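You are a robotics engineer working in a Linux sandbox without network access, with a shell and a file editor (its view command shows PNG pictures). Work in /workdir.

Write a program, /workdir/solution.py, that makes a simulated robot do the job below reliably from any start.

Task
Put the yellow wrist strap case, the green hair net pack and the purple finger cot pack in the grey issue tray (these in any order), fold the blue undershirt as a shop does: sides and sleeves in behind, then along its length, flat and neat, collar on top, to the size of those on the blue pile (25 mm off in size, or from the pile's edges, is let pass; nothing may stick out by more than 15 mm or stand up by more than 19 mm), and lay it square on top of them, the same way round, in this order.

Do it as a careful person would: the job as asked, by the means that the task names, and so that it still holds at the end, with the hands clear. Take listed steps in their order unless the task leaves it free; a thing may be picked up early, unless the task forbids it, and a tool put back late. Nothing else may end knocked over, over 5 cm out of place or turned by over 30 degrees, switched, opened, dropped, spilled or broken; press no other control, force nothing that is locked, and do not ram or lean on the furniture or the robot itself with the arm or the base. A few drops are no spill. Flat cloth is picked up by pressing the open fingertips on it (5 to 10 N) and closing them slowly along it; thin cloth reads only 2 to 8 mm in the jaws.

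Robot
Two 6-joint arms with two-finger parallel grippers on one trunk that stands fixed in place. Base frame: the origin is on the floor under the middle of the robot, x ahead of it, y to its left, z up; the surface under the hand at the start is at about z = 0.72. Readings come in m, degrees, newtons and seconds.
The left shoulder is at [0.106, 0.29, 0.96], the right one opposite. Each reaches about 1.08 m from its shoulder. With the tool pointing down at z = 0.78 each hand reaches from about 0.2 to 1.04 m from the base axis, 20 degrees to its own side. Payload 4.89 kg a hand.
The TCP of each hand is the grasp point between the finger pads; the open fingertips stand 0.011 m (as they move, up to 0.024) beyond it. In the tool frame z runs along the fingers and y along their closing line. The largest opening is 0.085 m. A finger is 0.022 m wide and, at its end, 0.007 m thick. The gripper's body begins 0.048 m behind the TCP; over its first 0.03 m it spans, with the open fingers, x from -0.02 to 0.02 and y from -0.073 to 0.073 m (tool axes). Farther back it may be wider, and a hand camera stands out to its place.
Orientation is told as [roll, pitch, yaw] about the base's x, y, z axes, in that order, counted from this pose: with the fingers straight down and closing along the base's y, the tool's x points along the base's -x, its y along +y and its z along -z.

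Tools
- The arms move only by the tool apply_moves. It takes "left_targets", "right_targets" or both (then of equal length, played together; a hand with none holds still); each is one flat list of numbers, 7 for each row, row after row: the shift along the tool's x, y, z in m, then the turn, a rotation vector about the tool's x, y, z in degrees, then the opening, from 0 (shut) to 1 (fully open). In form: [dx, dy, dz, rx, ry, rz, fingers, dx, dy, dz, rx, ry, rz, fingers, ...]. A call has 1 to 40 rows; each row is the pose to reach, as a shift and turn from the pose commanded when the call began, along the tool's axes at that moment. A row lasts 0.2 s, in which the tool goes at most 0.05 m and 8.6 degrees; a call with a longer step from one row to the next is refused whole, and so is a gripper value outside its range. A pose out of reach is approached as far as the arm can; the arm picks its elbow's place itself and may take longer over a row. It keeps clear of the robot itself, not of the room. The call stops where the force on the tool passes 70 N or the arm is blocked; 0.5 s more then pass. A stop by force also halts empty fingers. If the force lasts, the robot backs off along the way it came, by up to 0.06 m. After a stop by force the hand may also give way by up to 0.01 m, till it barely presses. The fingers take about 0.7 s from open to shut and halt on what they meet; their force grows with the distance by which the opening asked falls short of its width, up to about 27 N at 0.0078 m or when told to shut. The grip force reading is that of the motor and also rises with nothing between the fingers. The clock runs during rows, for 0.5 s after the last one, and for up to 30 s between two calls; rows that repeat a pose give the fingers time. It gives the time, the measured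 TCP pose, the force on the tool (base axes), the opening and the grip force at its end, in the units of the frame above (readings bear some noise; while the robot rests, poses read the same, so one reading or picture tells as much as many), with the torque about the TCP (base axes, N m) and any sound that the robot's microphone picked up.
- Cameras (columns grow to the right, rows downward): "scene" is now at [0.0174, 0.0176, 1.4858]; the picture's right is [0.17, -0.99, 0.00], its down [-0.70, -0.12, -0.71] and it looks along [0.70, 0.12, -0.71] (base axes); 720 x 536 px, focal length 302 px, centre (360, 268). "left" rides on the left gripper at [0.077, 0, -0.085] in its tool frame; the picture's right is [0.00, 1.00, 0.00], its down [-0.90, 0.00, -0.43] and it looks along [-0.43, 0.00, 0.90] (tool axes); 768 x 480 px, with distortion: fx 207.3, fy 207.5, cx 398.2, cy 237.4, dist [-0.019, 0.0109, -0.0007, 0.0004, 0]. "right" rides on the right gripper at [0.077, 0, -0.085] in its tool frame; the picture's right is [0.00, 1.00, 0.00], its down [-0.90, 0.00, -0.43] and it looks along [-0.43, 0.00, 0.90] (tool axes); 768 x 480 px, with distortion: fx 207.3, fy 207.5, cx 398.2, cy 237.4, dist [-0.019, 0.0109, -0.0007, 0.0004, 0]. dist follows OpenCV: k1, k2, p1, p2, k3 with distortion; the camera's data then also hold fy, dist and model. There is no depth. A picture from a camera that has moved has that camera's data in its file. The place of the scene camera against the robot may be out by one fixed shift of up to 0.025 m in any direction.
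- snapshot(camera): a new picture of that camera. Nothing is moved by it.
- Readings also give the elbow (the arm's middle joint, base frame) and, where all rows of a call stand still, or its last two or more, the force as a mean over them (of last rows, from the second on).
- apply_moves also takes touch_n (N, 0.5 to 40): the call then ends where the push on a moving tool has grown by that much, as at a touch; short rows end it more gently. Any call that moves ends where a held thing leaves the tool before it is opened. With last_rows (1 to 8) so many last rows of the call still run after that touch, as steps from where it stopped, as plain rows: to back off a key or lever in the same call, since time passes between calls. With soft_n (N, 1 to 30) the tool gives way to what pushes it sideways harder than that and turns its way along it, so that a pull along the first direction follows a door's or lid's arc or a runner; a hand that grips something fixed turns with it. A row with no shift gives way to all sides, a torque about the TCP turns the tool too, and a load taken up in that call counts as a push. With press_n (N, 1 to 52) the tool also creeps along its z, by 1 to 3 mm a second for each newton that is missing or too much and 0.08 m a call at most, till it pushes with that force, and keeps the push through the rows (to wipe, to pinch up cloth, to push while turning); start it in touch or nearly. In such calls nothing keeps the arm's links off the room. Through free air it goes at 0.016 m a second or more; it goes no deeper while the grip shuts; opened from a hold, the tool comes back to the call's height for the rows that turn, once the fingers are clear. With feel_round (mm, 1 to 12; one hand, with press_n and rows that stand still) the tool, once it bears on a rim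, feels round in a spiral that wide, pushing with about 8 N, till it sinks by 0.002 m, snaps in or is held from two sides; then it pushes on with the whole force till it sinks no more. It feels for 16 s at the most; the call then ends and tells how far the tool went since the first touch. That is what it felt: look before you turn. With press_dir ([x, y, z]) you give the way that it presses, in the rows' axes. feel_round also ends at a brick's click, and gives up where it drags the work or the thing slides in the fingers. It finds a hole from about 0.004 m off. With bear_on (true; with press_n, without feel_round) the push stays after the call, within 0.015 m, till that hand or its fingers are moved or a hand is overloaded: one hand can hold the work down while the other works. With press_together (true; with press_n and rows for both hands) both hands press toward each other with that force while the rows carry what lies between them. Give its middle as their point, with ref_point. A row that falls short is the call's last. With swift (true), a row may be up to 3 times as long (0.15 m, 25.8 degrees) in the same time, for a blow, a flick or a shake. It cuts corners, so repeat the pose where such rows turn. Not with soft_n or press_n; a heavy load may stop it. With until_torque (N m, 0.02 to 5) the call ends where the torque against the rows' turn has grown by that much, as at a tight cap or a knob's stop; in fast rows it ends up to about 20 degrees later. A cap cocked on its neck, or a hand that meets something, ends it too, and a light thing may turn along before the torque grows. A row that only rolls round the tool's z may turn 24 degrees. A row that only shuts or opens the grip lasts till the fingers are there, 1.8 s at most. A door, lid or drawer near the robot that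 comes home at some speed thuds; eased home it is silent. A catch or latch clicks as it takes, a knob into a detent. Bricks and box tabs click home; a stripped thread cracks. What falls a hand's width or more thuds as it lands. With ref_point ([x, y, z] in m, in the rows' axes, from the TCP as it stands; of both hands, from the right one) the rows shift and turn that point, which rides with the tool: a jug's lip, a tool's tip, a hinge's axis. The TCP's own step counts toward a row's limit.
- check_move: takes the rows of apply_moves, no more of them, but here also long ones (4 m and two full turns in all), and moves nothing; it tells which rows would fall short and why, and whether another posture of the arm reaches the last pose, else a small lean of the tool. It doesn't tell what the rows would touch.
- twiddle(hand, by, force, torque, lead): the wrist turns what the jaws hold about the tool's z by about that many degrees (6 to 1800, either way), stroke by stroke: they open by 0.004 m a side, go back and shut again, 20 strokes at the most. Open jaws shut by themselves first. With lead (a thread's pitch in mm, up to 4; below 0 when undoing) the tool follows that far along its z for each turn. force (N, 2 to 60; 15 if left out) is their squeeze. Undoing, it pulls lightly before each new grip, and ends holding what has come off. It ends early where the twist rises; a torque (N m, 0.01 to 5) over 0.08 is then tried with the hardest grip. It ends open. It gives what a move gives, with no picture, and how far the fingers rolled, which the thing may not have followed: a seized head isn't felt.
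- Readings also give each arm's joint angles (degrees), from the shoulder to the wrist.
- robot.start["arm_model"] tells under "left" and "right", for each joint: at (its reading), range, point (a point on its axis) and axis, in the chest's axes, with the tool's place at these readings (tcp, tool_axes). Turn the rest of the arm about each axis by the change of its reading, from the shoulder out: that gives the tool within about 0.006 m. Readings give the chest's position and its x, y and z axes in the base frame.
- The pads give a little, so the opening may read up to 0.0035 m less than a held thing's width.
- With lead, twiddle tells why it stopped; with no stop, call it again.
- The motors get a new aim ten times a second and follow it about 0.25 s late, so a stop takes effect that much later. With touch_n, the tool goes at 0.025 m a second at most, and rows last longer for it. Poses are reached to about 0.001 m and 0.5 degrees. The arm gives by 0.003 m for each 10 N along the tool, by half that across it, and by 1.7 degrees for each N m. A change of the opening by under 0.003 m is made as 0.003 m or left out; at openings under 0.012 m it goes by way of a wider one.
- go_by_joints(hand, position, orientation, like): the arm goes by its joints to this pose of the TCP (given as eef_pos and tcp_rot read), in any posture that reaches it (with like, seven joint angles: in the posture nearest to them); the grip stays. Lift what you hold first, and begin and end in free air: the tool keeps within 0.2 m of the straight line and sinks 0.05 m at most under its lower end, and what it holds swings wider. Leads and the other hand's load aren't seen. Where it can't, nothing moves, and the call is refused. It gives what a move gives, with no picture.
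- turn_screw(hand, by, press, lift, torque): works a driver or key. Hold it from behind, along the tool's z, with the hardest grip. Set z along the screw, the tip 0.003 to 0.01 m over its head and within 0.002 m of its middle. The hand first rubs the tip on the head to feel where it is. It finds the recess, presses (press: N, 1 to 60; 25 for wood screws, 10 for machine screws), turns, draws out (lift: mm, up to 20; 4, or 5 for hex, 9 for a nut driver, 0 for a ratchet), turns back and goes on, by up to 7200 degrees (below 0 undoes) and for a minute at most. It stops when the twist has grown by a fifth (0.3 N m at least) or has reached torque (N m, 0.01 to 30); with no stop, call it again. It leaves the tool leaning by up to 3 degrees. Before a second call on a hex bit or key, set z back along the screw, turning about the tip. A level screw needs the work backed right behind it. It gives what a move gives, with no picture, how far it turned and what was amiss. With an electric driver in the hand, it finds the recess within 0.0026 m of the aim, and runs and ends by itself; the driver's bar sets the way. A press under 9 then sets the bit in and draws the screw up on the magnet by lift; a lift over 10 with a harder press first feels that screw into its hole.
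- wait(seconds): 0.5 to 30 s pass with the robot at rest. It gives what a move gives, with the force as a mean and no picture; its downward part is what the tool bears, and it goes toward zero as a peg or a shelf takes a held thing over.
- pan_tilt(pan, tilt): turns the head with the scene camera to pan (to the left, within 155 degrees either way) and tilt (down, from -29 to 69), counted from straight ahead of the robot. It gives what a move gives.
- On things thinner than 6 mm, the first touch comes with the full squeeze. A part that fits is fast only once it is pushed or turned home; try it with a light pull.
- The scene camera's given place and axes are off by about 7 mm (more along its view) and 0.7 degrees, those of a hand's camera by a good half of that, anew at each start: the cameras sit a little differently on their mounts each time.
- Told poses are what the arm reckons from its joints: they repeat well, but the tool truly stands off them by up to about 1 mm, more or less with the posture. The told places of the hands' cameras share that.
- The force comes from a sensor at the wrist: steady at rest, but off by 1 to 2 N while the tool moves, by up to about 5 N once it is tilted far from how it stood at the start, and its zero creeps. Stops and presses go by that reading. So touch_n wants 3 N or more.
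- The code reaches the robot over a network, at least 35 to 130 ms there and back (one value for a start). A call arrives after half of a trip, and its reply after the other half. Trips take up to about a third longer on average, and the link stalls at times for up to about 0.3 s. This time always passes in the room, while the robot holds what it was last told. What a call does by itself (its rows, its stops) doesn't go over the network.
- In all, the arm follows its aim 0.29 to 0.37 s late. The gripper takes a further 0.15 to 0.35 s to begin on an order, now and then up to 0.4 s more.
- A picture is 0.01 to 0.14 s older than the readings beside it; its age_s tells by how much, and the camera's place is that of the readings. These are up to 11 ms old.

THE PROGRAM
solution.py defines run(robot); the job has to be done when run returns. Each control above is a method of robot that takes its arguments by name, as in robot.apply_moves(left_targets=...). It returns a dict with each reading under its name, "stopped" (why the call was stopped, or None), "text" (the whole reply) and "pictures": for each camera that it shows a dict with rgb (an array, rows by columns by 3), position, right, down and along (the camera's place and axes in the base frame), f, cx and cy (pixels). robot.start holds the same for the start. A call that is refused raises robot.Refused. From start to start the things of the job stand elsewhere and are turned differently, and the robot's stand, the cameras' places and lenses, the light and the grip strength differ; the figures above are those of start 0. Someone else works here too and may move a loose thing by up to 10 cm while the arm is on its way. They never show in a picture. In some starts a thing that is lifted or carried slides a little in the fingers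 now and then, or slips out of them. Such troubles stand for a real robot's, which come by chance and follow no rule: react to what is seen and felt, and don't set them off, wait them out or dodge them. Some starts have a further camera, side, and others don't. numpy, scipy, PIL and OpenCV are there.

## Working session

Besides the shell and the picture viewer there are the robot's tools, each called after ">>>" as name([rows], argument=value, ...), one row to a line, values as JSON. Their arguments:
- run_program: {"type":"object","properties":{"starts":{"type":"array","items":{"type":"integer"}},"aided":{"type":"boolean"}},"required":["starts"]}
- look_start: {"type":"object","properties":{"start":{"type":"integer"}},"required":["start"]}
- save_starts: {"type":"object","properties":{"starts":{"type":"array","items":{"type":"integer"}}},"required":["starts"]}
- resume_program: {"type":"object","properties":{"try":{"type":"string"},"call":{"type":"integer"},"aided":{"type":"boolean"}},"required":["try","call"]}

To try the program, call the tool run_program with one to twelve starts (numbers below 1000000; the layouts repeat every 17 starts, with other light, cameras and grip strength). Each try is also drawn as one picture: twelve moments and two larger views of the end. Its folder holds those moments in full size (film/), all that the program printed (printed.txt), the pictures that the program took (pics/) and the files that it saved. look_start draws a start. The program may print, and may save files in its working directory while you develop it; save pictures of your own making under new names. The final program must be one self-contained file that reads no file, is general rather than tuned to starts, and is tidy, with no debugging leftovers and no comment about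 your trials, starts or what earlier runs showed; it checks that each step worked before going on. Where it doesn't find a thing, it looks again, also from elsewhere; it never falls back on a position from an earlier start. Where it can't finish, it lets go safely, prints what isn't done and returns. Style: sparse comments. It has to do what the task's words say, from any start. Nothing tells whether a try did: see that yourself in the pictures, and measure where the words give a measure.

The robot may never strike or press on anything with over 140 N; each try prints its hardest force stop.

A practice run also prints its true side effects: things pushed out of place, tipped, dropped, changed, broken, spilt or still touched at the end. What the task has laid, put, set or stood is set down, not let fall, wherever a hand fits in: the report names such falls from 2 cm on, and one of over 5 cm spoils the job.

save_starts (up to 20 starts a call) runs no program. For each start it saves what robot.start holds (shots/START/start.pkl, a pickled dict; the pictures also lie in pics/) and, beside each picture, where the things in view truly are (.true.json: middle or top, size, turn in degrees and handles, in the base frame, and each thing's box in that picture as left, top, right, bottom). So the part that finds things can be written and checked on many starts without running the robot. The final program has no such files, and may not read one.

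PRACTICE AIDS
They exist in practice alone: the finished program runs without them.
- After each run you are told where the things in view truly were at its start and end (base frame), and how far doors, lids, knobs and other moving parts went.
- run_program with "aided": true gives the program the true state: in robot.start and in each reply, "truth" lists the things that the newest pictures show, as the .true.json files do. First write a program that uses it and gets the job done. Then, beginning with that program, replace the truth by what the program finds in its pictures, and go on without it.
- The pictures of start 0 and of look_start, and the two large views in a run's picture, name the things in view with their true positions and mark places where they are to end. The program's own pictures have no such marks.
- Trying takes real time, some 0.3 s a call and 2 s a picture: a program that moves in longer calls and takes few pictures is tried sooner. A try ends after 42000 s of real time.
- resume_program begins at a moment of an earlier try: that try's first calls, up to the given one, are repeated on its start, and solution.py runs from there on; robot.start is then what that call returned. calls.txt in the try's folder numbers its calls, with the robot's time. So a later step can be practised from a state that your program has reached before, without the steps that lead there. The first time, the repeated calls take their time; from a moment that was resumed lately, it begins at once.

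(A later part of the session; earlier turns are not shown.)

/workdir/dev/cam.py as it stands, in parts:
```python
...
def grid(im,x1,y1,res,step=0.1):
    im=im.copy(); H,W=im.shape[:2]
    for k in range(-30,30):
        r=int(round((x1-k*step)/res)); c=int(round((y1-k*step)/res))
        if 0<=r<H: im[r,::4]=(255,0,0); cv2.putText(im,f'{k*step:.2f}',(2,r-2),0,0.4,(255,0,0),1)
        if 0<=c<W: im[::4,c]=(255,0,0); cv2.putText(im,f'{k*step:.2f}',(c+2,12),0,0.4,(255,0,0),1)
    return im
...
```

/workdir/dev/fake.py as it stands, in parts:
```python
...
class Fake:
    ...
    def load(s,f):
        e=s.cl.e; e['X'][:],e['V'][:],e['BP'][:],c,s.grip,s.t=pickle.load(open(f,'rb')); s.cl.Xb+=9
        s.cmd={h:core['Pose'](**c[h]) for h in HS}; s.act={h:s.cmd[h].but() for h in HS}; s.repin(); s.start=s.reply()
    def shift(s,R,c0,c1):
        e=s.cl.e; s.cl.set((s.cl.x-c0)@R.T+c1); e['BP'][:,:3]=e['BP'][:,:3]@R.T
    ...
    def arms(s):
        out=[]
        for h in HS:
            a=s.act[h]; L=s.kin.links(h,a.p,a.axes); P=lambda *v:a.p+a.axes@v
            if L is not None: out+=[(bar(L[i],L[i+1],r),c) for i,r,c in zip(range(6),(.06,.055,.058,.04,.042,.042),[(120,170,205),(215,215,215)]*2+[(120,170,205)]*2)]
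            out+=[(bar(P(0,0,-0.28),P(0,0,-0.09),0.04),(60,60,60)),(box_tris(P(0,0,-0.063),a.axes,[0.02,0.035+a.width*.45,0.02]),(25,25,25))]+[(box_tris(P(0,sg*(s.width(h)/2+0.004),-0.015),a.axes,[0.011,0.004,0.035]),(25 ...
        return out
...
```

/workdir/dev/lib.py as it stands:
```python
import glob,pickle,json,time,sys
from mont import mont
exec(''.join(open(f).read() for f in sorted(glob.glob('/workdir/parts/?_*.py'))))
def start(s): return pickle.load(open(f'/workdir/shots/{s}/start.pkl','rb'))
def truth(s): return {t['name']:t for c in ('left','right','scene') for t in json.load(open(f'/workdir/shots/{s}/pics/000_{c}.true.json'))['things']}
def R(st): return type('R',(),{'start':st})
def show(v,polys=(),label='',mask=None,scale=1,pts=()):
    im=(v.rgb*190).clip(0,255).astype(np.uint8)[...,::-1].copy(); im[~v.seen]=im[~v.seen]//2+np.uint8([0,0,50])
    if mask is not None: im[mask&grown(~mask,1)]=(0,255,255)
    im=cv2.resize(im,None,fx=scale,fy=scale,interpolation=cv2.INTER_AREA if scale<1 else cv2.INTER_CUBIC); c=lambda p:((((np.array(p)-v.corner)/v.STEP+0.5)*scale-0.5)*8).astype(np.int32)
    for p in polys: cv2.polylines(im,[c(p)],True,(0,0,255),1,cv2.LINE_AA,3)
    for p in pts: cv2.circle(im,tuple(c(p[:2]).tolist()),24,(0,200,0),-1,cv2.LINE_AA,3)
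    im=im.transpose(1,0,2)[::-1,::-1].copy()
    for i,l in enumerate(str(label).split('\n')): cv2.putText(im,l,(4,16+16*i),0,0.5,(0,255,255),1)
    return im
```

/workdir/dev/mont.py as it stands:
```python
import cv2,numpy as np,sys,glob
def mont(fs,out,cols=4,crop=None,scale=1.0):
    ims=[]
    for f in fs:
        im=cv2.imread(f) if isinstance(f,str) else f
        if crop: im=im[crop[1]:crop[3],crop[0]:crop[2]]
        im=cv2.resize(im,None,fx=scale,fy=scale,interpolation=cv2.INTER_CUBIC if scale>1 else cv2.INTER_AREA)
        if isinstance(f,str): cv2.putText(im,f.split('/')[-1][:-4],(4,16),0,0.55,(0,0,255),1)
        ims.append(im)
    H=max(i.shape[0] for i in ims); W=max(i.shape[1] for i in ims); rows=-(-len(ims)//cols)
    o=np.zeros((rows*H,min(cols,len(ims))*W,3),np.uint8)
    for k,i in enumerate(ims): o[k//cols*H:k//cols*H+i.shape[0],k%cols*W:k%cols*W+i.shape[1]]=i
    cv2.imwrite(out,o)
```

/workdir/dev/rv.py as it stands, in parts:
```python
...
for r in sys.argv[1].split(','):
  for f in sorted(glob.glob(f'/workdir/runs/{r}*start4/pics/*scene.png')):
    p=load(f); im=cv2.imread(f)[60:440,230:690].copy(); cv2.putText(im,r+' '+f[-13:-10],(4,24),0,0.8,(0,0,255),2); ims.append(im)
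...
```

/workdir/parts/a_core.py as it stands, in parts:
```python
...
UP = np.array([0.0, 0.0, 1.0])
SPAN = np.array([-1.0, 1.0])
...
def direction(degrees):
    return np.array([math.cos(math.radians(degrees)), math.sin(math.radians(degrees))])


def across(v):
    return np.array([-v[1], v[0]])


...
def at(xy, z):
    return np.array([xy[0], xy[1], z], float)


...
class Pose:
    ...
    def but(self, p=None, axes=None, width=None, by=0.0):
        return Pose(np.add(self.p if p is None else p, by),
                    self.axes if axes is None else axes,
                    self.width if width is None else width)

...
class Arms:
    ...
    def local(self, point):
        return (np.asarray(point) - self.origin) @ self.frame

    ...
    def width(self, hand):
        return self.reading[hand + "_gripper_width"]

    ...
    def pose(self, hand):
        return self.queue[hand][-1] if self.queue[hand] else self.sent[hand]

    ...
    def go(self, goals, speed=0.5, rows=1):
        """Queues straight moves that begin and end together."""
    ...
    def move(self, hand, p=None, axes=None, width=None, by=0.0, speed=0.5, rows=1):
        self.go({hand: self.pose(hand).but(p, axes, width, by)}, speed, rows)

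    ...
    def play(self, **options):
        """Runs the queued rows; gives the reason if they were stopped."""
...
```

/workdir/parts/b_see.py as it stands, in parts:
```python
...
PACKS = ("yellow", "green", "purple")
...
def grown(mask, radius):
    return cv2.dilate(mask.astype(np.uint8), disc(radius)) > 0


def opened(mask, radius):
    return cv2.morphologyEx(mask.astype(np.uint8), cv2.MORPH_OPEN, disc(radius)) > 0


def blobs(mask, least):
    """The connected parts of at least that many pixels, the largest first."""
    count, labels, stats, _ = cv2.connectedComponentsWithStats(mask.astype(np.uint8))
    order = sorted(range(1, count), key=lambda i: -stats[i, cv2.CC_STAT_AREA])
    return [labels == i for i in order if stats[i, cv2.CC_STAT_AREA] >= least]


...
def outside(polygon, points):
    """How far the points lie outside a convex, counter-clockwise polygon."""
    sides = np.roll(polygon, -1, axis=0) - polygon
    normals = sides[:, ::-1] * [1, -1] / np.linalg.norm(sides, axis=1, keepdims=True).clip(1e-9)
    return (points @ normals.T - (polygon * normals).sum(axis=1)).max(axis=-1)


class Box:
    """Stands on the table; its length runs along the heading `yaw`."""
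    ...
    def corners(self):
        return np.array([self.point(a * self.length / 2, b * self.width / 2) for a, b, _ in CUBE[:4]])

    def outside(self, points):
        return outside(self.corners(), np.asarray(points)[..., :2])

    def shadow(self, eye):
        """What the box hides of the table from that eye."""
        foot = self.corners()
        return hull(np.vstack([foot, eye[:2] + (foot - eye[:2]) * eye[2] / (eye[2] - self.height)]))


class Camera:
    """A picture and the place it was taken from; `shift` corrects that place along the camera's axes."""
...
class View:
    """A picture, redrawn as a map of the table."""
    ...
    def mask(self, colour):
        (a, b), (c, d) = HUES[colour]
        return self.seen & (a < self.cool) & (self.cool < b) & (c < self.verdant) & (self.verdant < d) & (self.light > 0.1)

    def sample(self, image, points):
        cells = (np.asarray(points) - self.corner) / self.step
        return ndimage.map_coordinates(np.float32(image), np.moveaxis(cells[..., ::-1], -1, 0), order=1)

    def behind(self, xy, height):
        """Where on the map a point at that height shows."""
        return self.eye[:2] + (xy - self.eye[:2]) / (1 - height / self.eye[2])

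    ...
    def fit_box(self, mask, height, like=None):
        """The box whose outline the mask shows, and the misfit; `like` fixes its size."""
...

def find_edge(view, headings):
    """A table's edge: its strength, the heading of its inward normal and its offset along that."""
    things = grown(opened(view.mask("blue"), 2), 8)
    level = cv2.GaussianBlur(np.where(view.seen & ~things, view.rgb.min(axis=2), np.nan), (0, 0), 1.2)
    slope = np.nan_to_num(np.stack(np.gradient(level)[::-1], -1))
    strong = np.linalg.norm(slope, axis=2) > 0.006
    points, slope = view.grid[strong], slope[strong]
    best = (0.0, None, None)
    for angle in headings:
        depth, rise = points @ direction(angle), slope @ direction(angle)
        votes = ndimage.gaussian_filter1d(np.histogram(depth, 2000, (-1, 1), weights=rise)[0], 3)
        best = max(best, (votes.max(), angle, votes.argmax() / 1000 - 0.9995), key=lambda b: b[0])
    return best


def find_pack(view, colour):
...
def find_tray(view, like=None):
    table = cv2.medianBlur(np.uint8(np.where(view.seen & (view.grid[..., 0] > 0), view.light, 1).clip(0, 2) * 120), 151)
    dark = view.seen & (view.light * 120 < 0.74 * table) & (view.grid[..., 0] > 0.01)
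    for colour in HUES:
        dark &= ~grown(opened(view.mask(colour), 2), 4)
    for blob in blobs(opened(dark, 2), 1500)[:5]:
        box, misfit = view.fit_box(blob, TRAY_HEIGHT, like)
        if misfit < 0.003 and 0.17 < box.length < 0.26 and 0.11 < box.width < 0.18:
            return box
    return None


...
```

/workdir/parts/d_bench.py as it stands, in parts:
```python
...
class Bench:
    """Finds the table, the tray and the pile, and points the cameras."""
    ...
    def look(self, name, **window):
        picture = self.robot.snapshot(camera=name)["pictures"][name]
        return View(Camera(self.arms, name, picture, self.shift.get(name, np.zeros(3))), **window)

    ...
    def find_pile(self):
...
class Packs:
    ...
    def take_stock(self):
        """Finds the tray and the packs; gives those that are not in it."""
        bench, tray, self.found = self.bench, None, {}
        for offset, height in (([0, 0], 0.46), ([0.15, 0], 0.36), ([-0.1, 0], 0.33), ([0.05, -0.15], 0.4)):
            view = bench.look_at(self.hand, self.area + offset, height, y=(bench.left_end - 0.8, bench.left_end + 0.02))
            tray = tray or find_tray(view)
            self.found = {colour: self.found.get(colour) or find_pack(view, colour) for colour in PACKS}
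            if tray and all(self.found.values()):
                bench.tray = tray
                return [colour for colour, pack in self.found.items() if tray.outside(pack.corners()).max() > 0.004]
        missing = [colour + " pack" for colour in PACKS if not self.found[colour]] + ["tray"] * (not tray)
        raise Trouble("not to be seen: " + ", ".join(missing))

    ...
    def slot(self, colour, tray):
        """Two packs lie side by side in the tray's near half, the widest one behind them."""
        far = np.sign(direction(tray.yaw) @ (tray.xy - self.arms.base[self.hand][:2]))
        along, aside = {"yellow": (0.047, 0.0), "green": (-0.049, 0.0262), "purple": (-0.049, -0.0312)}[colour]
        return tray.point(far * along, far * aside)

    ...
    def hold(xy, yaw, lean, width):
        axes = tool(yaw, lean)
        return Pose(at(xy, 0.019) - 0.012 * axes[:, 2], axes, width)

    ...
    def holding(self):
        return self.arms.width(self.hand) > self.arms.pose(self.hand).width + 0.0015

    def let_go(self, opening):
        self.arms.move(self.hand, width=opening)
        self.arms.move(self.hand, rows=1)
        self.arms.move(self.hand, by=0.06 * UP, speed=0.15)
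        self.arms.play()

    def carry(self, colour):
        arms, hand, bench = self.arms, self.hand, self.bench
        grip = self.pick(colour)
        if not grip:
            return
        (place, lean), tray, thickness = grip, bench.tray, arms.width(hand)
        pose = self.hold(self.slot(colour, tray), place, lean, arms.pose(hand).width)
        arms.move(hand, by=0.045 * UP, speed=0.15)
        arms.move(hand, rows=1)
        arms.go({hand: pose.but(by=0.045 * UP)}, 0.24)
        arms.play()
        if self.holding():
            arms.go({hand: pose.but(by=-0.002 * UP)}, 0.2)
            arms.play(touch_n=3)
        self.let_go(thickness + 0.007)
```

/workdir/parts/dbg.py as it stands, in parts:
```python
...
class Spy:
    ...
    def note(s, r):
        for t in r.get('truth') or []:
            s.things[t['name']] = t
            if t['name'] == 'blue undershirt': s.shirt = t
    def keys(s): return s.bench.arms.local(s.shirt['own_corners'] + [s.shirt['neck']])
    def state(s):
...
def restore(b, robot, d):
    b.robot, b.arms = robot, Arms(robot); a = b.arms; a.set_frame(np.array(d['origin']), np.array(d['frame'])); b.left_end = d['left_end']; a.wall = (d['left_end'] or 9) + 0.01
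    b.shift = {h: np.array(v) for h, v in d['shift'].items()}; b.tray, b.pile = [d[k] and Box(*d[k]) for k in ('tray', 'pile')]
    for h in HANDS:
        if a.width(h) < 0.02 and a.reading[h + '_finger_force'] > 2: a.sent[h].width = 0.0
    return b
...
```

```bash
cd /workdir; grep -v snap runs/014_start7/log.txt | cut -c1-150; grep -v snap runs/014_start0/log.txt | sed -n 6,60p | cut -c1-110
```

```text
#1 [3s t=3.0] 7 |l [0.093,0.314,0.33] F[-0.6,0.4,-0.1] w0.0851 |r [0.19,-0.437,0.479] F[0.0,0.8,-0.6] w0.0851 
#2 [6s t=5.0] 4 |l [0.092,0.314,0.33] F[0.5,0.0,-0.3] w0.0851 |r [0.188,-0.465,0.12] F[0.4,0.1,0.6] w0.0299 
#3 [8s t=7.7] 3 touch_n=3 |r [0.188,-0.465,0.081] F[-0.1,0.3,0.4] w0.0299 STOP  row 2 (right hand): the force on the tool changed by as muc
#4 [11s t=10.0] 4 |l [0.092,0.314,0.33] F[0.1,-0.3,0.2] w0.0851 |r [0.229,-0.465,0.37] F[-0.1,0.7,-0.7] w0.0847 
#5 [14s t=12.2] 5 |l [0.203,0.292,0.389] F[-0.1,0.0,0.1] w0.0851 |r [0.079,-0.582,0.33] F[-0.1,0.7,-0.4] w0.0847 
#6 [16s t=14.2] 3 |l [0.333,0.277,0.229] F[-0.3,0.0,0.0] w0.0851 |r [0.079,-0.582,0.33] F[-0.2,0.8,-0.4] w0.0847 
#7 [18s t=16.4] 5 |l [0.144,0.421,0.116] F[-0.5,0.3,0.2] w0.0851 |r [0.079,-0.581,0.33] F[-0.3,0.7,-0.7] w0.0847 
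#8 [20s t=18.1] 3 |l [0.147,0.419,0.059] F[-0.4,0.0,0.5] w0.0581 
#9 [21s t=20.0] 1 touch_n=6 |l [0.148,0.419,0.031] F[-0.8,0.0,0.3] w0.0581 
#10 [23s t=22.7] 2 |l [0.148,0.419,0.031] F[-0.9,-0.2,0.6] w0.0323 
#11 [27s t=26.1] 13 |l [0.316,0.243,0.076] F[-0.7,0.1,-0.3] w0.0323 
#12 [29s t=28.7] 2 touch_n=3 |l [0.317,0.243,0.04] F[-0.3,0.0,0.5] w0.0323 STOP  row 2 (left hand): the force on the tool changed by as much
#13 [31s t=30.7] 4 |l [0.317,0.243,0.101] F[-0.4,0.2,0.1] w0.0396 
#14 [31s t=32.3] 4 |l [0.203,0.292,0.391] F[-0.3,-0.3,0.1] w0.0847 |r [0.079,-0.58,0.33] F[-0.4,0.6,-0.7] w0.0847 
#15 [34s t=34.1] 3 |l [0.389,0.292,0.289] F[-1.2,0.4,0.1] w0.0847 |r [0.078,-0.581,0.33] F[0.0,0.5,-0.7] w0.0847 
#16 [35s t=35.6] 2 |l [0.349,0.276,0.23] F[-0.3,-0.1,0.2] w0.0847 |r [0.079,-0.581,0.33] F[-0.1,0.7,-0.4] w0.0847 
#17 [37s t=37.9] 6 |l [0.137,0.294,0.117] F[0.0,0.3,0.0] w0.0847 |r [0.079,-0.581,0.33] F[-0.3,0.9,-0.3] w0.0847 
#18 [39s t=39.5] 3 |l [0.14,0.296,0.06] F[-0.4,0.1,-0.2] w0.0561 
#19 [40s t=41.5] 1 touch_n=6 |l [0.14,0.296,0.032] F[-0.1,-0.2,0.5] w0.0561 
#20 [43s t=43.9] 2 |l [0.14,0.296,0.032] F[0.1,-0.1,0.5] w0.0425 
#21 [47s t=47.8] 14 |l [0.31,0.301,0.077] F[-1.3,0.2,-0.2] w0.0425 
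#22 [49s t=49.3] 2 touch_n=3 |l [0.31,0.301,0.066] F[-0.4,0.1,-0.1] w0.0425 STOP  row 1 (left hand): the force on the tool changed by as much
#23 [50s t=51.3] 4 |l [0.31,0.301,0.126] F[-0.4,0.3,-0.6] w0.0495 
#24 [51s t=52.9] 4 |l [0.204,0.292,0.39] F[-0.3,0.2,-0.6] w0.0851 |r [0.079,-0.58,0.33] F[0.1,0.4,-0.4] w0.0847 
#25 [53s t=54.6] 3 |l [0.39,0.293,0.29] F[0.1,0.0,-0.1] w0.0851 |r [0.079,-0.581,0.33] F[-0.3,0.9,-0.3] w0.0847 
#26 [55s t=56.2] 2 |l [0.353,0.276,0.23] F[-0.5,0.1,0.3] w0.0851 |r [0.079,-0.581,0.33] F[-0.2,0.4,-0.2] w0.0847 
#27 [58s t=58.6] 6 |l [0.206,0.286,0.116] F[-0.5,-0.1,0.3] w0.0851 |r [0.079,-0.581,0.33] F[-0.2,0.5,-0.3] w0.0847 
#28 [59s t=60.2] 3 |l [0.21,0.288,0.059] F[-0.5,0.2,0.1] w0.0695 
#29 [61s t=62.2] 1 touch_n=6 |l [0.21,0.288,0.032] F[-0.4,0.4,0.1] w0.0695 
#30 [62s t=64.0] 2 |l [0.21,0.288,0.032] F[-0.5,0.2,-0.2] w0.048 
#31 [67s t=67.8] 14 |l [0.414,0.273,0.076] F[-0.6,-0.1,-0.6] w0.048 
#32 [69s t=70.2] 2 touch_n=3 |l [0.415,0.273,0.044] F[-0.4,0.1,0.9] w0.048 STOP  row 2 (left hand): the force on the tool changed by as much
#33 [71s t=72.2] 4 |l [0.415,0.273,0.104] F[-0.2,0.1,-0.3] w0.0548 
#34 [72s t=73.8] 4 |l [0.203,0.292,0.39] F[-1.0,-0.3,0.4] w0.0851 |r [0.079,-0.581,0.33] F[0.0,0.4,-0.7] w0.0847 
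#35 [74s t=75.5] 2 |l [0.092,0.314,0.33] F[-0.6,-0.1,0.1] w0.0851 |r [0.079,-0.58,0.33] F[-0.2,0.8,-0.1] w0.0847 
#36 [76s t=77.6] 6 |l [0.092,0.314,0.33] F[-0.9,-0.1,-0.1] w0.0851 |r [0.18,-0.087,0.369] F[0.0,0.5,-0.6] w0.0847 
#6 [15s t=13.8] 4 |l [0.418,0.246,0.247] F[-1.2,-0.5,0.1] w0.0851 |r [0.031,-0.571,0.331] F[-0.1,0.2,0.3] w0.0
#7 [17s t=15.9] 5 |l [0.191,0.351,0.114] F[-0.3,-0.8,-0.2] w0.0851 |r [0.031,-0.57,0.331] F[0.0,0.3,0.4] w0.08
#8 [18s t=17.5] 3 |l [0.197,0.365,0.058] F[-0.4,-0.6,0.3] w0.0684 
#9 [19s t=19.4] 1 touch_n=6 |l [0.197,0.365,0.031] F[-0.1,0.1,-0.3] w0.0684 
#10 [22s t=21.9] 2 |l [0.197,0.365,0.031] F[-0.2,-0.1,-0.4] w0.0431 
#11 [24s t=24.4] 9 |l [0.434,0.253,0.075] F[-0.8,-0.2,-0.2] w0.0431 
#12 [27s t=27.1] 2 touch_n=3 |l [0.434,0.253,0.035] F[-1.0,-0.7,0.7] w0.0431 STOP  row 2 (left hand): the forc
#13 [29s t=29.1] 4 |l [0.435,0.253,0.096] F[-0.4,-0.3,-0.3] w0.0499 
#14 [30s t=30.9] 5 |l [0.203,0.29,0.39] F[-0.2,-0.3,0.2] w0.0851 |r [0.031,-0.57,0.33] F[-0.3,0.6,0.4] w0.0851
#15 [32s t=32.7] 3 |l [0.389,0.291,0.289] F[-0.9,0.3,-0.1] w0.0851 |r [0.031,-0.571,0.331] F[-0.3,0.5,0.4] w0.
#16 [33s t=34.1] 2 |l [0.418,0.247,0.247] F[-1.4,0.2,0.2] w0.0851 |r [0.031,-0.571,0.331] F[-0.2,0.5,0.4] w0.0
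#17 [35s t=36.3] 6 |l [0.099,0.355,0.109] F[0.1,-0.4,-0.1] w0.0851 |r [0.031,-0.57,0.331] F[-0.1,0.1,0.2] w0.0
#18 [37s t=38.5] 6 |l [0.203,0.29,0.39] F[-0.9,-0.1,0.0] w0.0851 |r [0.031,-0.571,0.331] F[0.0,0.4,0.3] w0.085
#19 [39s t=40.2] 3 |l [0.389,0.291,0.29] F[-0.4,0.2,-0.3] w0.0851 |r [0.031,-0.571,0.331] F[-0.1,0.2,0.4] w0.0
#20 [41s t=41.6] 2 |l [0.418,0.248,0.246] F[-0.9,-0.2,0.5] w0.0851 |r [0.031,-0.571,0.331] F[-0.4,0.6,0.4] w0.
#21 [43s t=43.8] 6 |l [0.098,0.356,0.109] F[0.4,-0.5,0.5] w0.0851 |r [0.031,-0.571,0.331] F[-0.2,0.3,0.0] w0.0
#22 [45s t=45.5] 3 |l [0.101,0.386,0.058] F[-0.6,-0.5,-0.4] w0.0583 
#23 [46s t=47.4] 1 touch_n=6 |l [0.102,0.386,0.03] F[-0.4,-0.5,-0.2] w0.0583 
#24 [48s t=49.6] 2 |l [0.102,0.386,0.03] F[-0.7,-0.8,0.1] w0.0337 
#25 [52s t=52.9] 12 |l [0.451,0.199,0.076] F[-1.7,-0.9,0.1] w0.0337 
#26 [55s t=55.6] 2 touch_n=3 |l [0.452,0.2,0.034] F[-1.3,-0.2,1.6] w0.0337 STOP  row 2 (left hand): the force 
#27 [57s t=57.8] 4 |l [0.452,0.2,0.094] F[-1.2,-0.7,-0.2] w0.0405 
#28 [58s t=59.7] 5 |l [0.203,0.29,0.39] F[-0.7,-0.4,0.1] w0.0851 |r [0.031,-0.57,0.331] F[-0.6,0.5,0.3] w0.085
#29 [60s t=61.5] 3 |l [0.39,0.29,0.29] F[-1.4,-0.6,-0.1] w0.0851 |r [0.031,-0.571,0.331] F[-0.5,0.4,0.2] w0.08
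#30 [62s t=63.9] 2 |l [0.418,0.248,0.246] F[-1.7,0.7,0.3] w0.0851 |r [0.031,-0.57,0.33] F[-0.1,0.0,-0.1] w0.08
#31 [65s t=67.2] 7 |l [0.289,0.276,0.087] F[0.3,-0.6,0.2] w0.0851 |r [0.031,-0.57,0.33] F[-0.1,0.0,-0.1] w0.08
#32 [67s t=68.8] 3 |l [0.301,0.336,0.055] F[-0.4,-0.5,0.4] w0.0704 
#33 [68s t=70.7] 1 touch_n=6 |l [0.301,0.336,0.027] F[0.2,-0.6,1.7] w0.0704 
#34 [70s t=72.7] 2 |l [0.301,0.336,0.027] F[0.3,-0.7,1.5] w0.048 
#35 [73s t=75.9] 11 |l [0.529,0.26,0.073] F[-2.3,-0.6,-0.6] w0.048 
#36 [76s t=78.6] 2 touch_n=3 |l [0.529,0.26,0.031] F[-2.4,-0.3,0.4] w0.048 STOP  row 2 (left hand): the force 
#37 [77s t=80.4] 4 |l [0.529,0.26,0.09] F[-2.4,-0.3,-0.2] w0.0552 
#38 [79s t=83.2] 10 |l [0.203,0.29,0.389] F[-0.8,-0.1,-0.7] w0.0851 |r [0.031,-0.57,0.33] F[-0.1,0.1,0.4] w0.0
#39 [81s t=85.1] 3 |l [0.389,0.29,0.289] F[-1.0,0.1,0.6] w0.0851 |r [0.031,-0.571,0.33] F[-0.1,0.1,-0.1] w0.08
#40 [83s t=86.8] 3 |l [0.048,0.319,0.33] F[-1.4,0.3,0.1] w0.0851 |r [0.03,-0.57,0.331] F[0.0,0.5,0.1] w0.0851 
#41 [84s t=88.8] 6 |l [0.049,0.319,0.33] F[-1.2,0.0,0.6] w0.0851 |r [0.181,-0.09,0.369] F[-0.2,-0.1,0.1] w0.08
```

View /workdir/runs/014_start7/film.png

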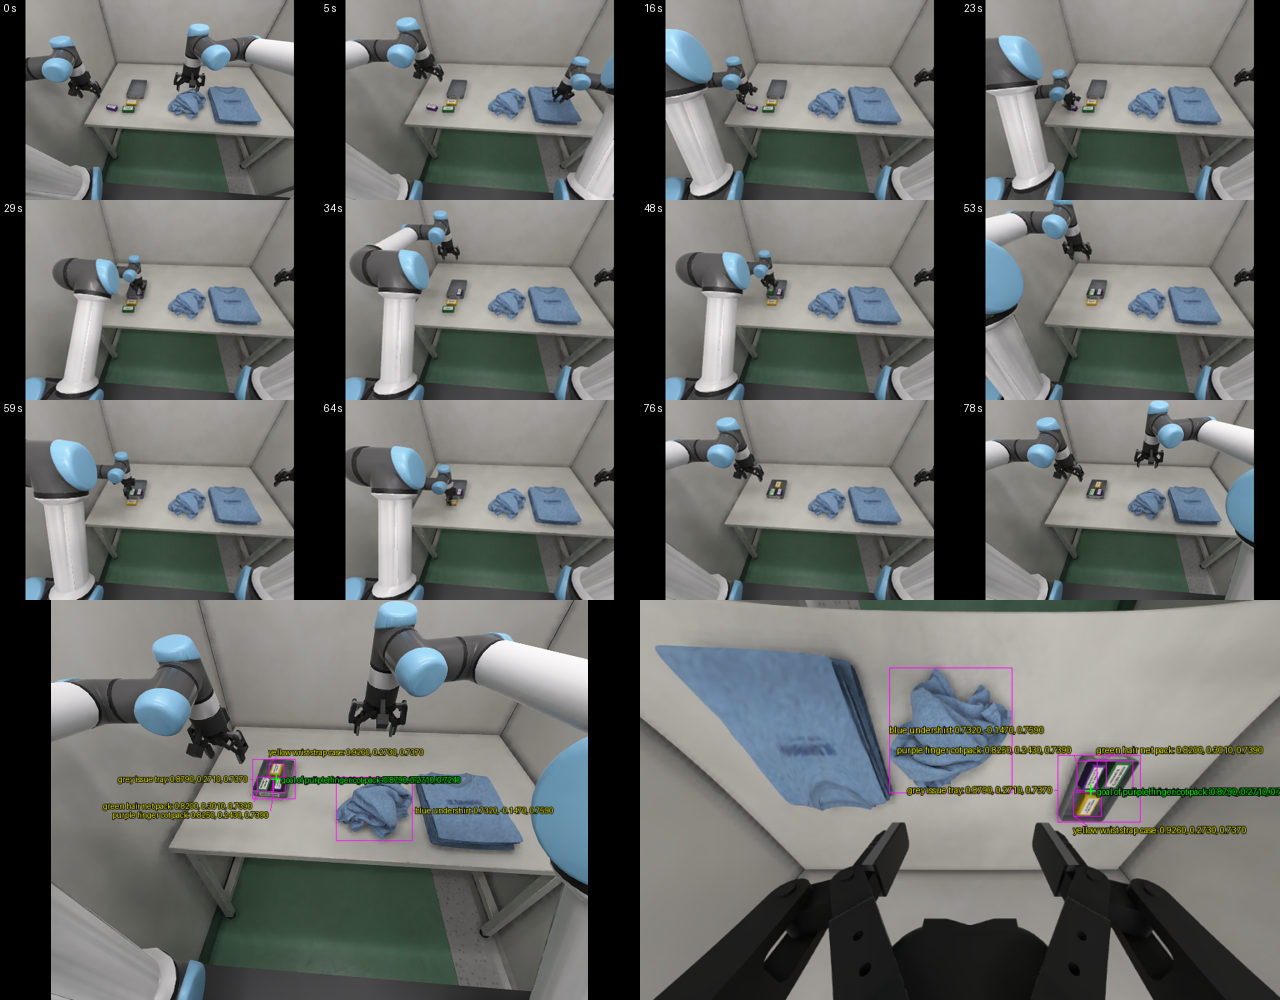

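```bash
cd /workdir && cat >> dev/lib.py <<'E'
exec(open('/workdir/parts/dbg.py').read())
def rundir(r): return sorted(glob.glob(f'/workdir/runs/{r}*'))[-1] if '_' not in str(r) else '/workdir/runs/'+r.replace('_','_start')
def snaps(r): return sorted(glob.glob(rundir(r)+'/v???.pkl'))
def getcam(f):
    if isinstance(f,tuple): f=f'{rundir(f[0])}/v{f[1]:03d}.pkl'
    d=pickle.load(open(f,'rb')); b=restore(Bench.__new__(Bench),R(d['reading']),d); p=dict(d['pic'],rgb=cv2.imread(f[:-3]+'png')[...,::-1])
    c=Camera(b.arms,d['name'],p,b.shift.get(d['name'],np.zeros(3))); c.b=b; c.d=d; c.T={t['name']:t for t in d['truth'] or []}; c.tag=f.split('/')[-2].replace('start','')+' '+f[-7:-4]
    t=c.T.get('blue undershirt'); c.keys=b.arms.local(t['own_corners']+[t['neck']]) if t else []; return c
E
cat > dev/p3.py <<'E'
from lib import *
ims=[]
for r in ('014_7','014_0'):
  for f in snaps(r):
    c=getcam(f); a=c.arms
    if c.name!='left' or 'tray' not in c.T or not 0.25<c.eye[2]<0.33: continue
    t=a.local(c.T['tray']['top']); v=View(c,y=t[1]+SPAN*0.25); b=find_tray(v)
    print(c.tag,b and (np.round((b.xy-t[:2])*1000),round(b.length,3),round(b.width,3)))
    v=View(c,x=t[0]+SPAN*0.18,y=t[1]+SPAN*0.14,step=0.001); ims.append(show(v,[b.shadow(v.eye)] if b else [],c.tag))
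mont(ims,'../v/a.png',4)
E
cd dev; python p3.py
```

```text
014_7 006 (array([-5.,  2.]), 0.205, 0.141)Traceback (most recent call last):
  File "/workdir/dev/p3.py", line 9, in <module>
    v=View(c,x=t[0]+SPAN*0.18,y=t[1]+SPAN*0.14,step=0.001); ims.append(show(v,[b.shadow(v.eye)] if b else [],c.tag))
                                                                       ~~~~^^^^^^^^^^^^^^^^^^^^^^^^^^^^^^^^^^^^^^^^
  File "/workdir/dev/lib.py", line 11, in show
    for p in polys: cv2.polylines(im,[c(p)],True,(0,0,255),1,cv2.LINE_AA,3)
                                      ~^^^
  File "/workdir/dev/lib.py", line 10, in <lambda>
    im=cv2.resize(im,None,fx=scale,fy=scale,interpolation=cv2.INTER_AREA if scale<1 else cv2.INTER_CUBIC); c=lambda p:((((np.array(p)-v.corner)/v.STEP+0.5)*scale-0.5)*8).astype(np.int32)
                                                                                                                                                ^^^^^^
AttributeError: 'View' object has no attribute 'STEP'
```

View /workdir/v/a.png

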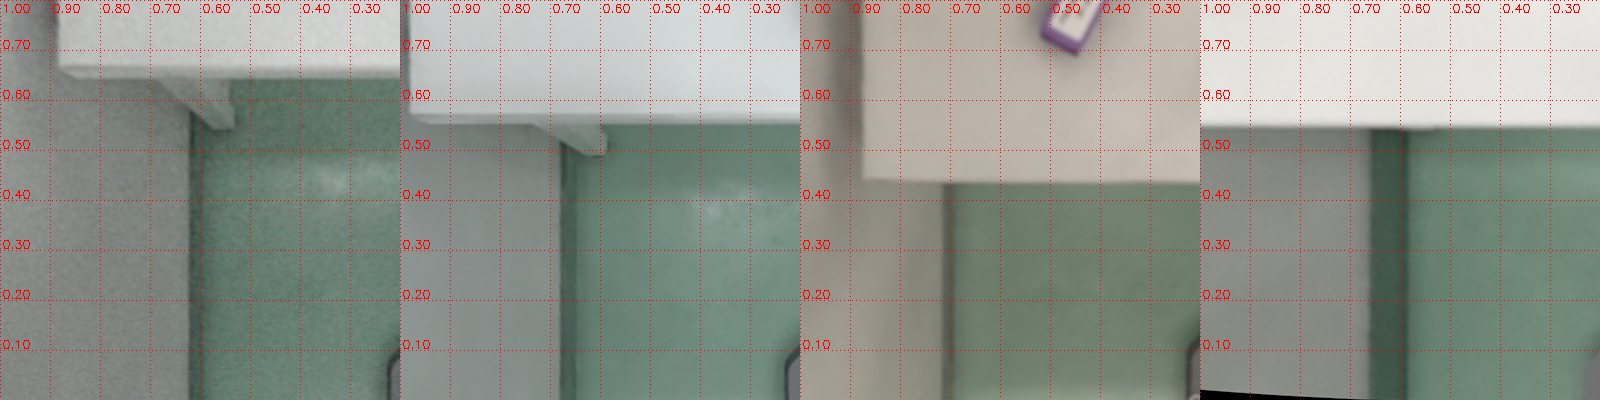

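```bash
cd /workdir/dev; sed -i 's/v.STEP/v.step/' lib.py; python p3.py
```

```text
014_7 006 (array([-5.,  2.]), 0.205, 0.141)
014_7 010 (array([-13.,   3.]), 0.222, 0.143)
014_7 014 (array([-4.,  3.]), 0.204, 0.144)
014_0 006 (array([-3.,  3.]), 0.206, 0.144)
014_0 010 (array([-2.,  3.]), 0.205, 0.145)
014_0 014 (array([-2.,  3.]), 0.204, 0.145)
014_0 018 (array([-2.,  3.]), 0.202, 0.145)
```

View /workdir/v/a.png

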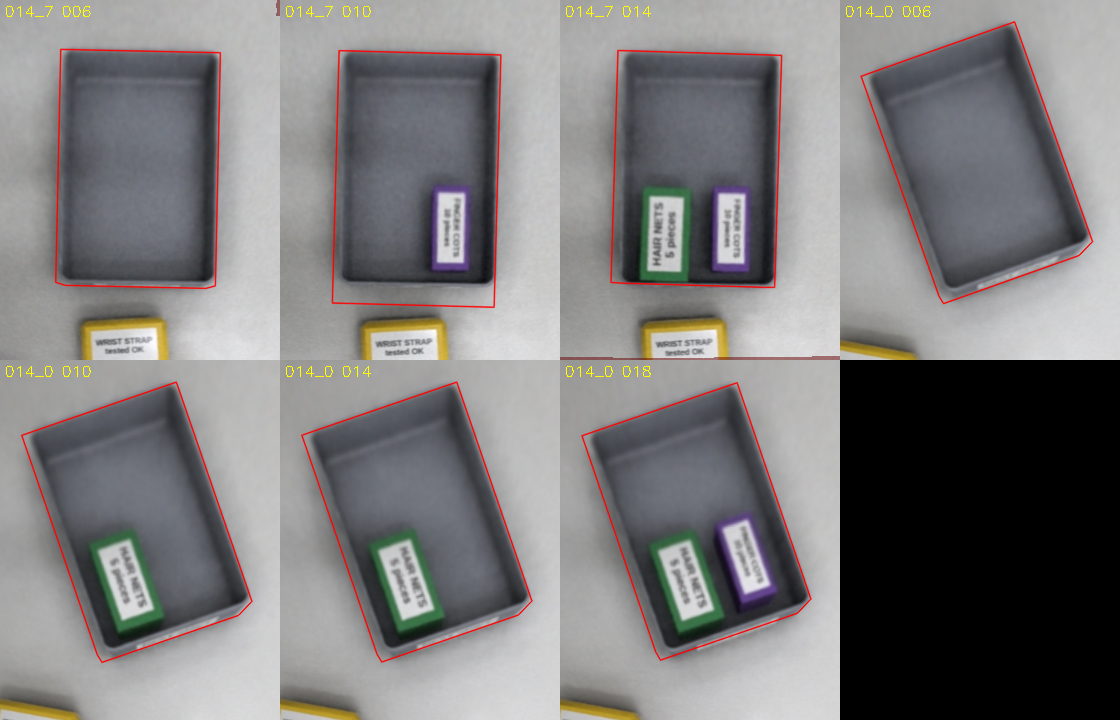

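```bash
cd /workdir && python - <<'E'
s=open('parts/b_see.py').read()
s=s.replace('''

def find_edge(''','''
    def sharpen(self, box, image, reach):
        """Moves each side of the box's top to where the image rises most steeply outward."""
        offsets, fits = np.arange(-reach, reach, 0.0005), []
        for yaw in box.yaw + np.arange(-5, 5.1, 0.5):
            strength, ends = 0.0, []
            for k, (size, span) in enumerate([(box.length, box.width), (box.width, box.length)] * 2):
                normal = direction(yaw + 90 * k)
                side = box.xy + np.linspace(-0.4, 0.4, 25)[:, None] * span * across(normal)
                points = self.behind(side + (size / 2 + offsets)[:, None, None] * normal, box.height)
                rise = ndimage.gaussian_filter1d(self.sample(image, points), 2, axis=0, order=1)
                rise = (rise * (self.sample(self.seen, points).min(axis=0) > 0.5)).mean(axis=1) - 1e-6 * np.abs(offsets)
                strength += rise.max()
                ends.append(size / 2 + offsets[rise.argmax()])
            xy = box.xy + (direction(yaw) * (ends[0] - ends[2]) + direction(yaw + 90) * (ends[1] - ends[3])) / 2
            fits.append((strength, Box(*xy, yaw, ends[0] + ends[2], ends[1] + ends[3], box.height)))
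        return max(fits, key=lambda fit: fit[0])[1]


def find_edge(''')
s=s.replace('''        if misfit < 0.003 and 0.17 < box.length < 0.26 and 0.11 < box.width < 0.18:
            return box
''','''        if misfit < 0.006 and 0.17 < box.length < 0.26 and 0.11 < box.width < 0.18:
            return view.sharpen(box, np.log(view.light), 0.022)
''').replace('0.74 * table','0.7 * table')
open('parts/b_see.py','w').write(s)
s=open('parts/d_bench.py').read()
i=s.index('        (place, lean), tray, thickness')
s=s[:i]+'''        origin, opening = arms.pose(hand), arms.width(hand) + 0.007
        goal = self.hold(self.slot(colour, bench.tray), *grip, origin.width).but(by=TRAY_FLOOR * UP)
        arms.move(hand, by=0.046 * UP, speed=0.15)
        for place in (goal, origin):
            arms.move(hand, rows=1)
            arms.go({hand: place.but(at(place.p, origin.p[2] + 0.046))}, 0.24)
            arms.play()
            if not self.holding():
                break
            if place is goal and self.tray_moved():
                continue
            arms.go({hand: place.but(by=0.005 * UP)}, 0.2)
            if not arms.play(touch_n=3):
                arms.go({hand: place})
                break
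            if place is origin or arms.pose(hand).p[2] < place.p[2] + 0.02:
                arms.move(hand, by=-0.003 * UP)
                break
            arms.move(hand, at(place.p, origin.p[2] + 0.046))
        self.let_go(opening)

    def tray_moved(self):
        """Whether the head's camera sees bare table where the tray's floor should be."""
        tray = self.bench.tray
        view = self.bench.look("scene", y=tray.xy[1] + SPAN * 0.3)
        floor = (tray.outside(view.grid) < -0.025) & view.seen
        bare = opened(view.light > 0.8, 6)
        return (floor & bare).sum() * view.step ** 2 > 0.002
'''
s=s.replace("if tray.outside(pack.corners()).max() > 0.004]","if tray.outside(pack.corners()).max() > 0.01]")
open('parts/d_bench.py','w').write(s)
E
sed -i 's/^PACK_HEIGHT, TRAY_HEIGHT = .*/PACK_HEIGHT, TRAY_HEIGHT, TRAY_FLOOR = 0.028, 0.035, 0.004/' parts/b_see.py; cd dev; python p3.py; cat > /tmp/q.py <<'E'
import sys; sys.path.insert(0,'/workdir/dev')
from lib import *
ims=[]
for r,k in (('014_7',8),('014_7',12),('014_0',8),('014_0',20)):
    c=getcam((r,k)); v=View(c,y=(c.b.left_end-0.8,c.b.left_end+0.02)); B=[find_tray(v)]+[find_pack(v,k) for k in PACKS]; print([bool(b) for b in B],[v.fit_box(blobs(grown(v.mask(k),2)&(v.grid[...,0]>0.007),100)[0]&v.mask(k),0.028)[1] for k in PACKS]); ims.append(show(v,[b.shadow(v.eye) for b in B if b],c.tag,v.mask('green')|v.mask('purple')))
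c=getcam(('014_0',11)); v=View(c,x=0.1+SPAN*0.17,y=0.386+SPAN*0.17,step=0.001); ims.append(show(v,[],c.tag,v.mask('purple')))
for r in('014_7','014_0'):
    c=getcam((r,4)); v=View(c,y=(-0.85,-0.05)); b=c.b.pile; ims.append(show(v,[v.behind(find_pile(v,0.059).corners(),0.059)],c.tag)); print({k:(t.get('centre'),t.get('size'),t.get('yaw'),t.get('foot_top_z')) for k,t in c.T.items() if 'pil' in k or 'fold' in k})
c=getcam(snaps('014_7')[-1]); v=View(c,y=(-0.4,0.4)); ims.append(show(v,[],c.tag,v.mask('blue'),pts=c.keys))
mont(ims,'../v/a.png',4)
E
python /tmp/q.py
```

```text
014_7 006 (array([-3.,  0.]), np.float64(0.202), np.float64(0.132))
014_7 010 (array([-3., -0.]), np.float64(0.202), np.float64(0.132))
014_7 014 (array([-3., -0.]), np.float64(0.202), np.float64(0.132))
014_0 006 (array([-1.,  0.]), np.float64(0.203), np.float64(0.133))
014_0 010 (array([-1., -0.]), np.float64(0.203), np.float64(0.133))
014_0 014 (array([-1., -1.]), np.float64(0.203), np.float64(0.133))
014_0 018 (array([-1., -0.]), np.float64(0.203), np.float64(0.133))
[True, True, True, True] [0.0005490193722178483, 0.00053211673383225, 0.0002585830019083368]
[True, True, True, True] [0.0005815342308396475, 0.0007781211139921496, 0.00032531745957090264]
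[True, True, False, True] [0.0006739861973269036, 0.0033943809607021127, 0.0005781161843580386]
[True, False, True, True] [0.003381199222398259, 0.0008830127663843067, 0.00287373816956378]
{'folded blue undershirt': ([0.765, -0.458, 0.729], [0.286, 0.372, 0.02], -91.0, [0.716, 0.742])}
{'folded blue undershirt': ([0.897, -0.495, 0.729], [0.286, 0.372, 0.02], -109.0, [0.716, 0.742])}
```

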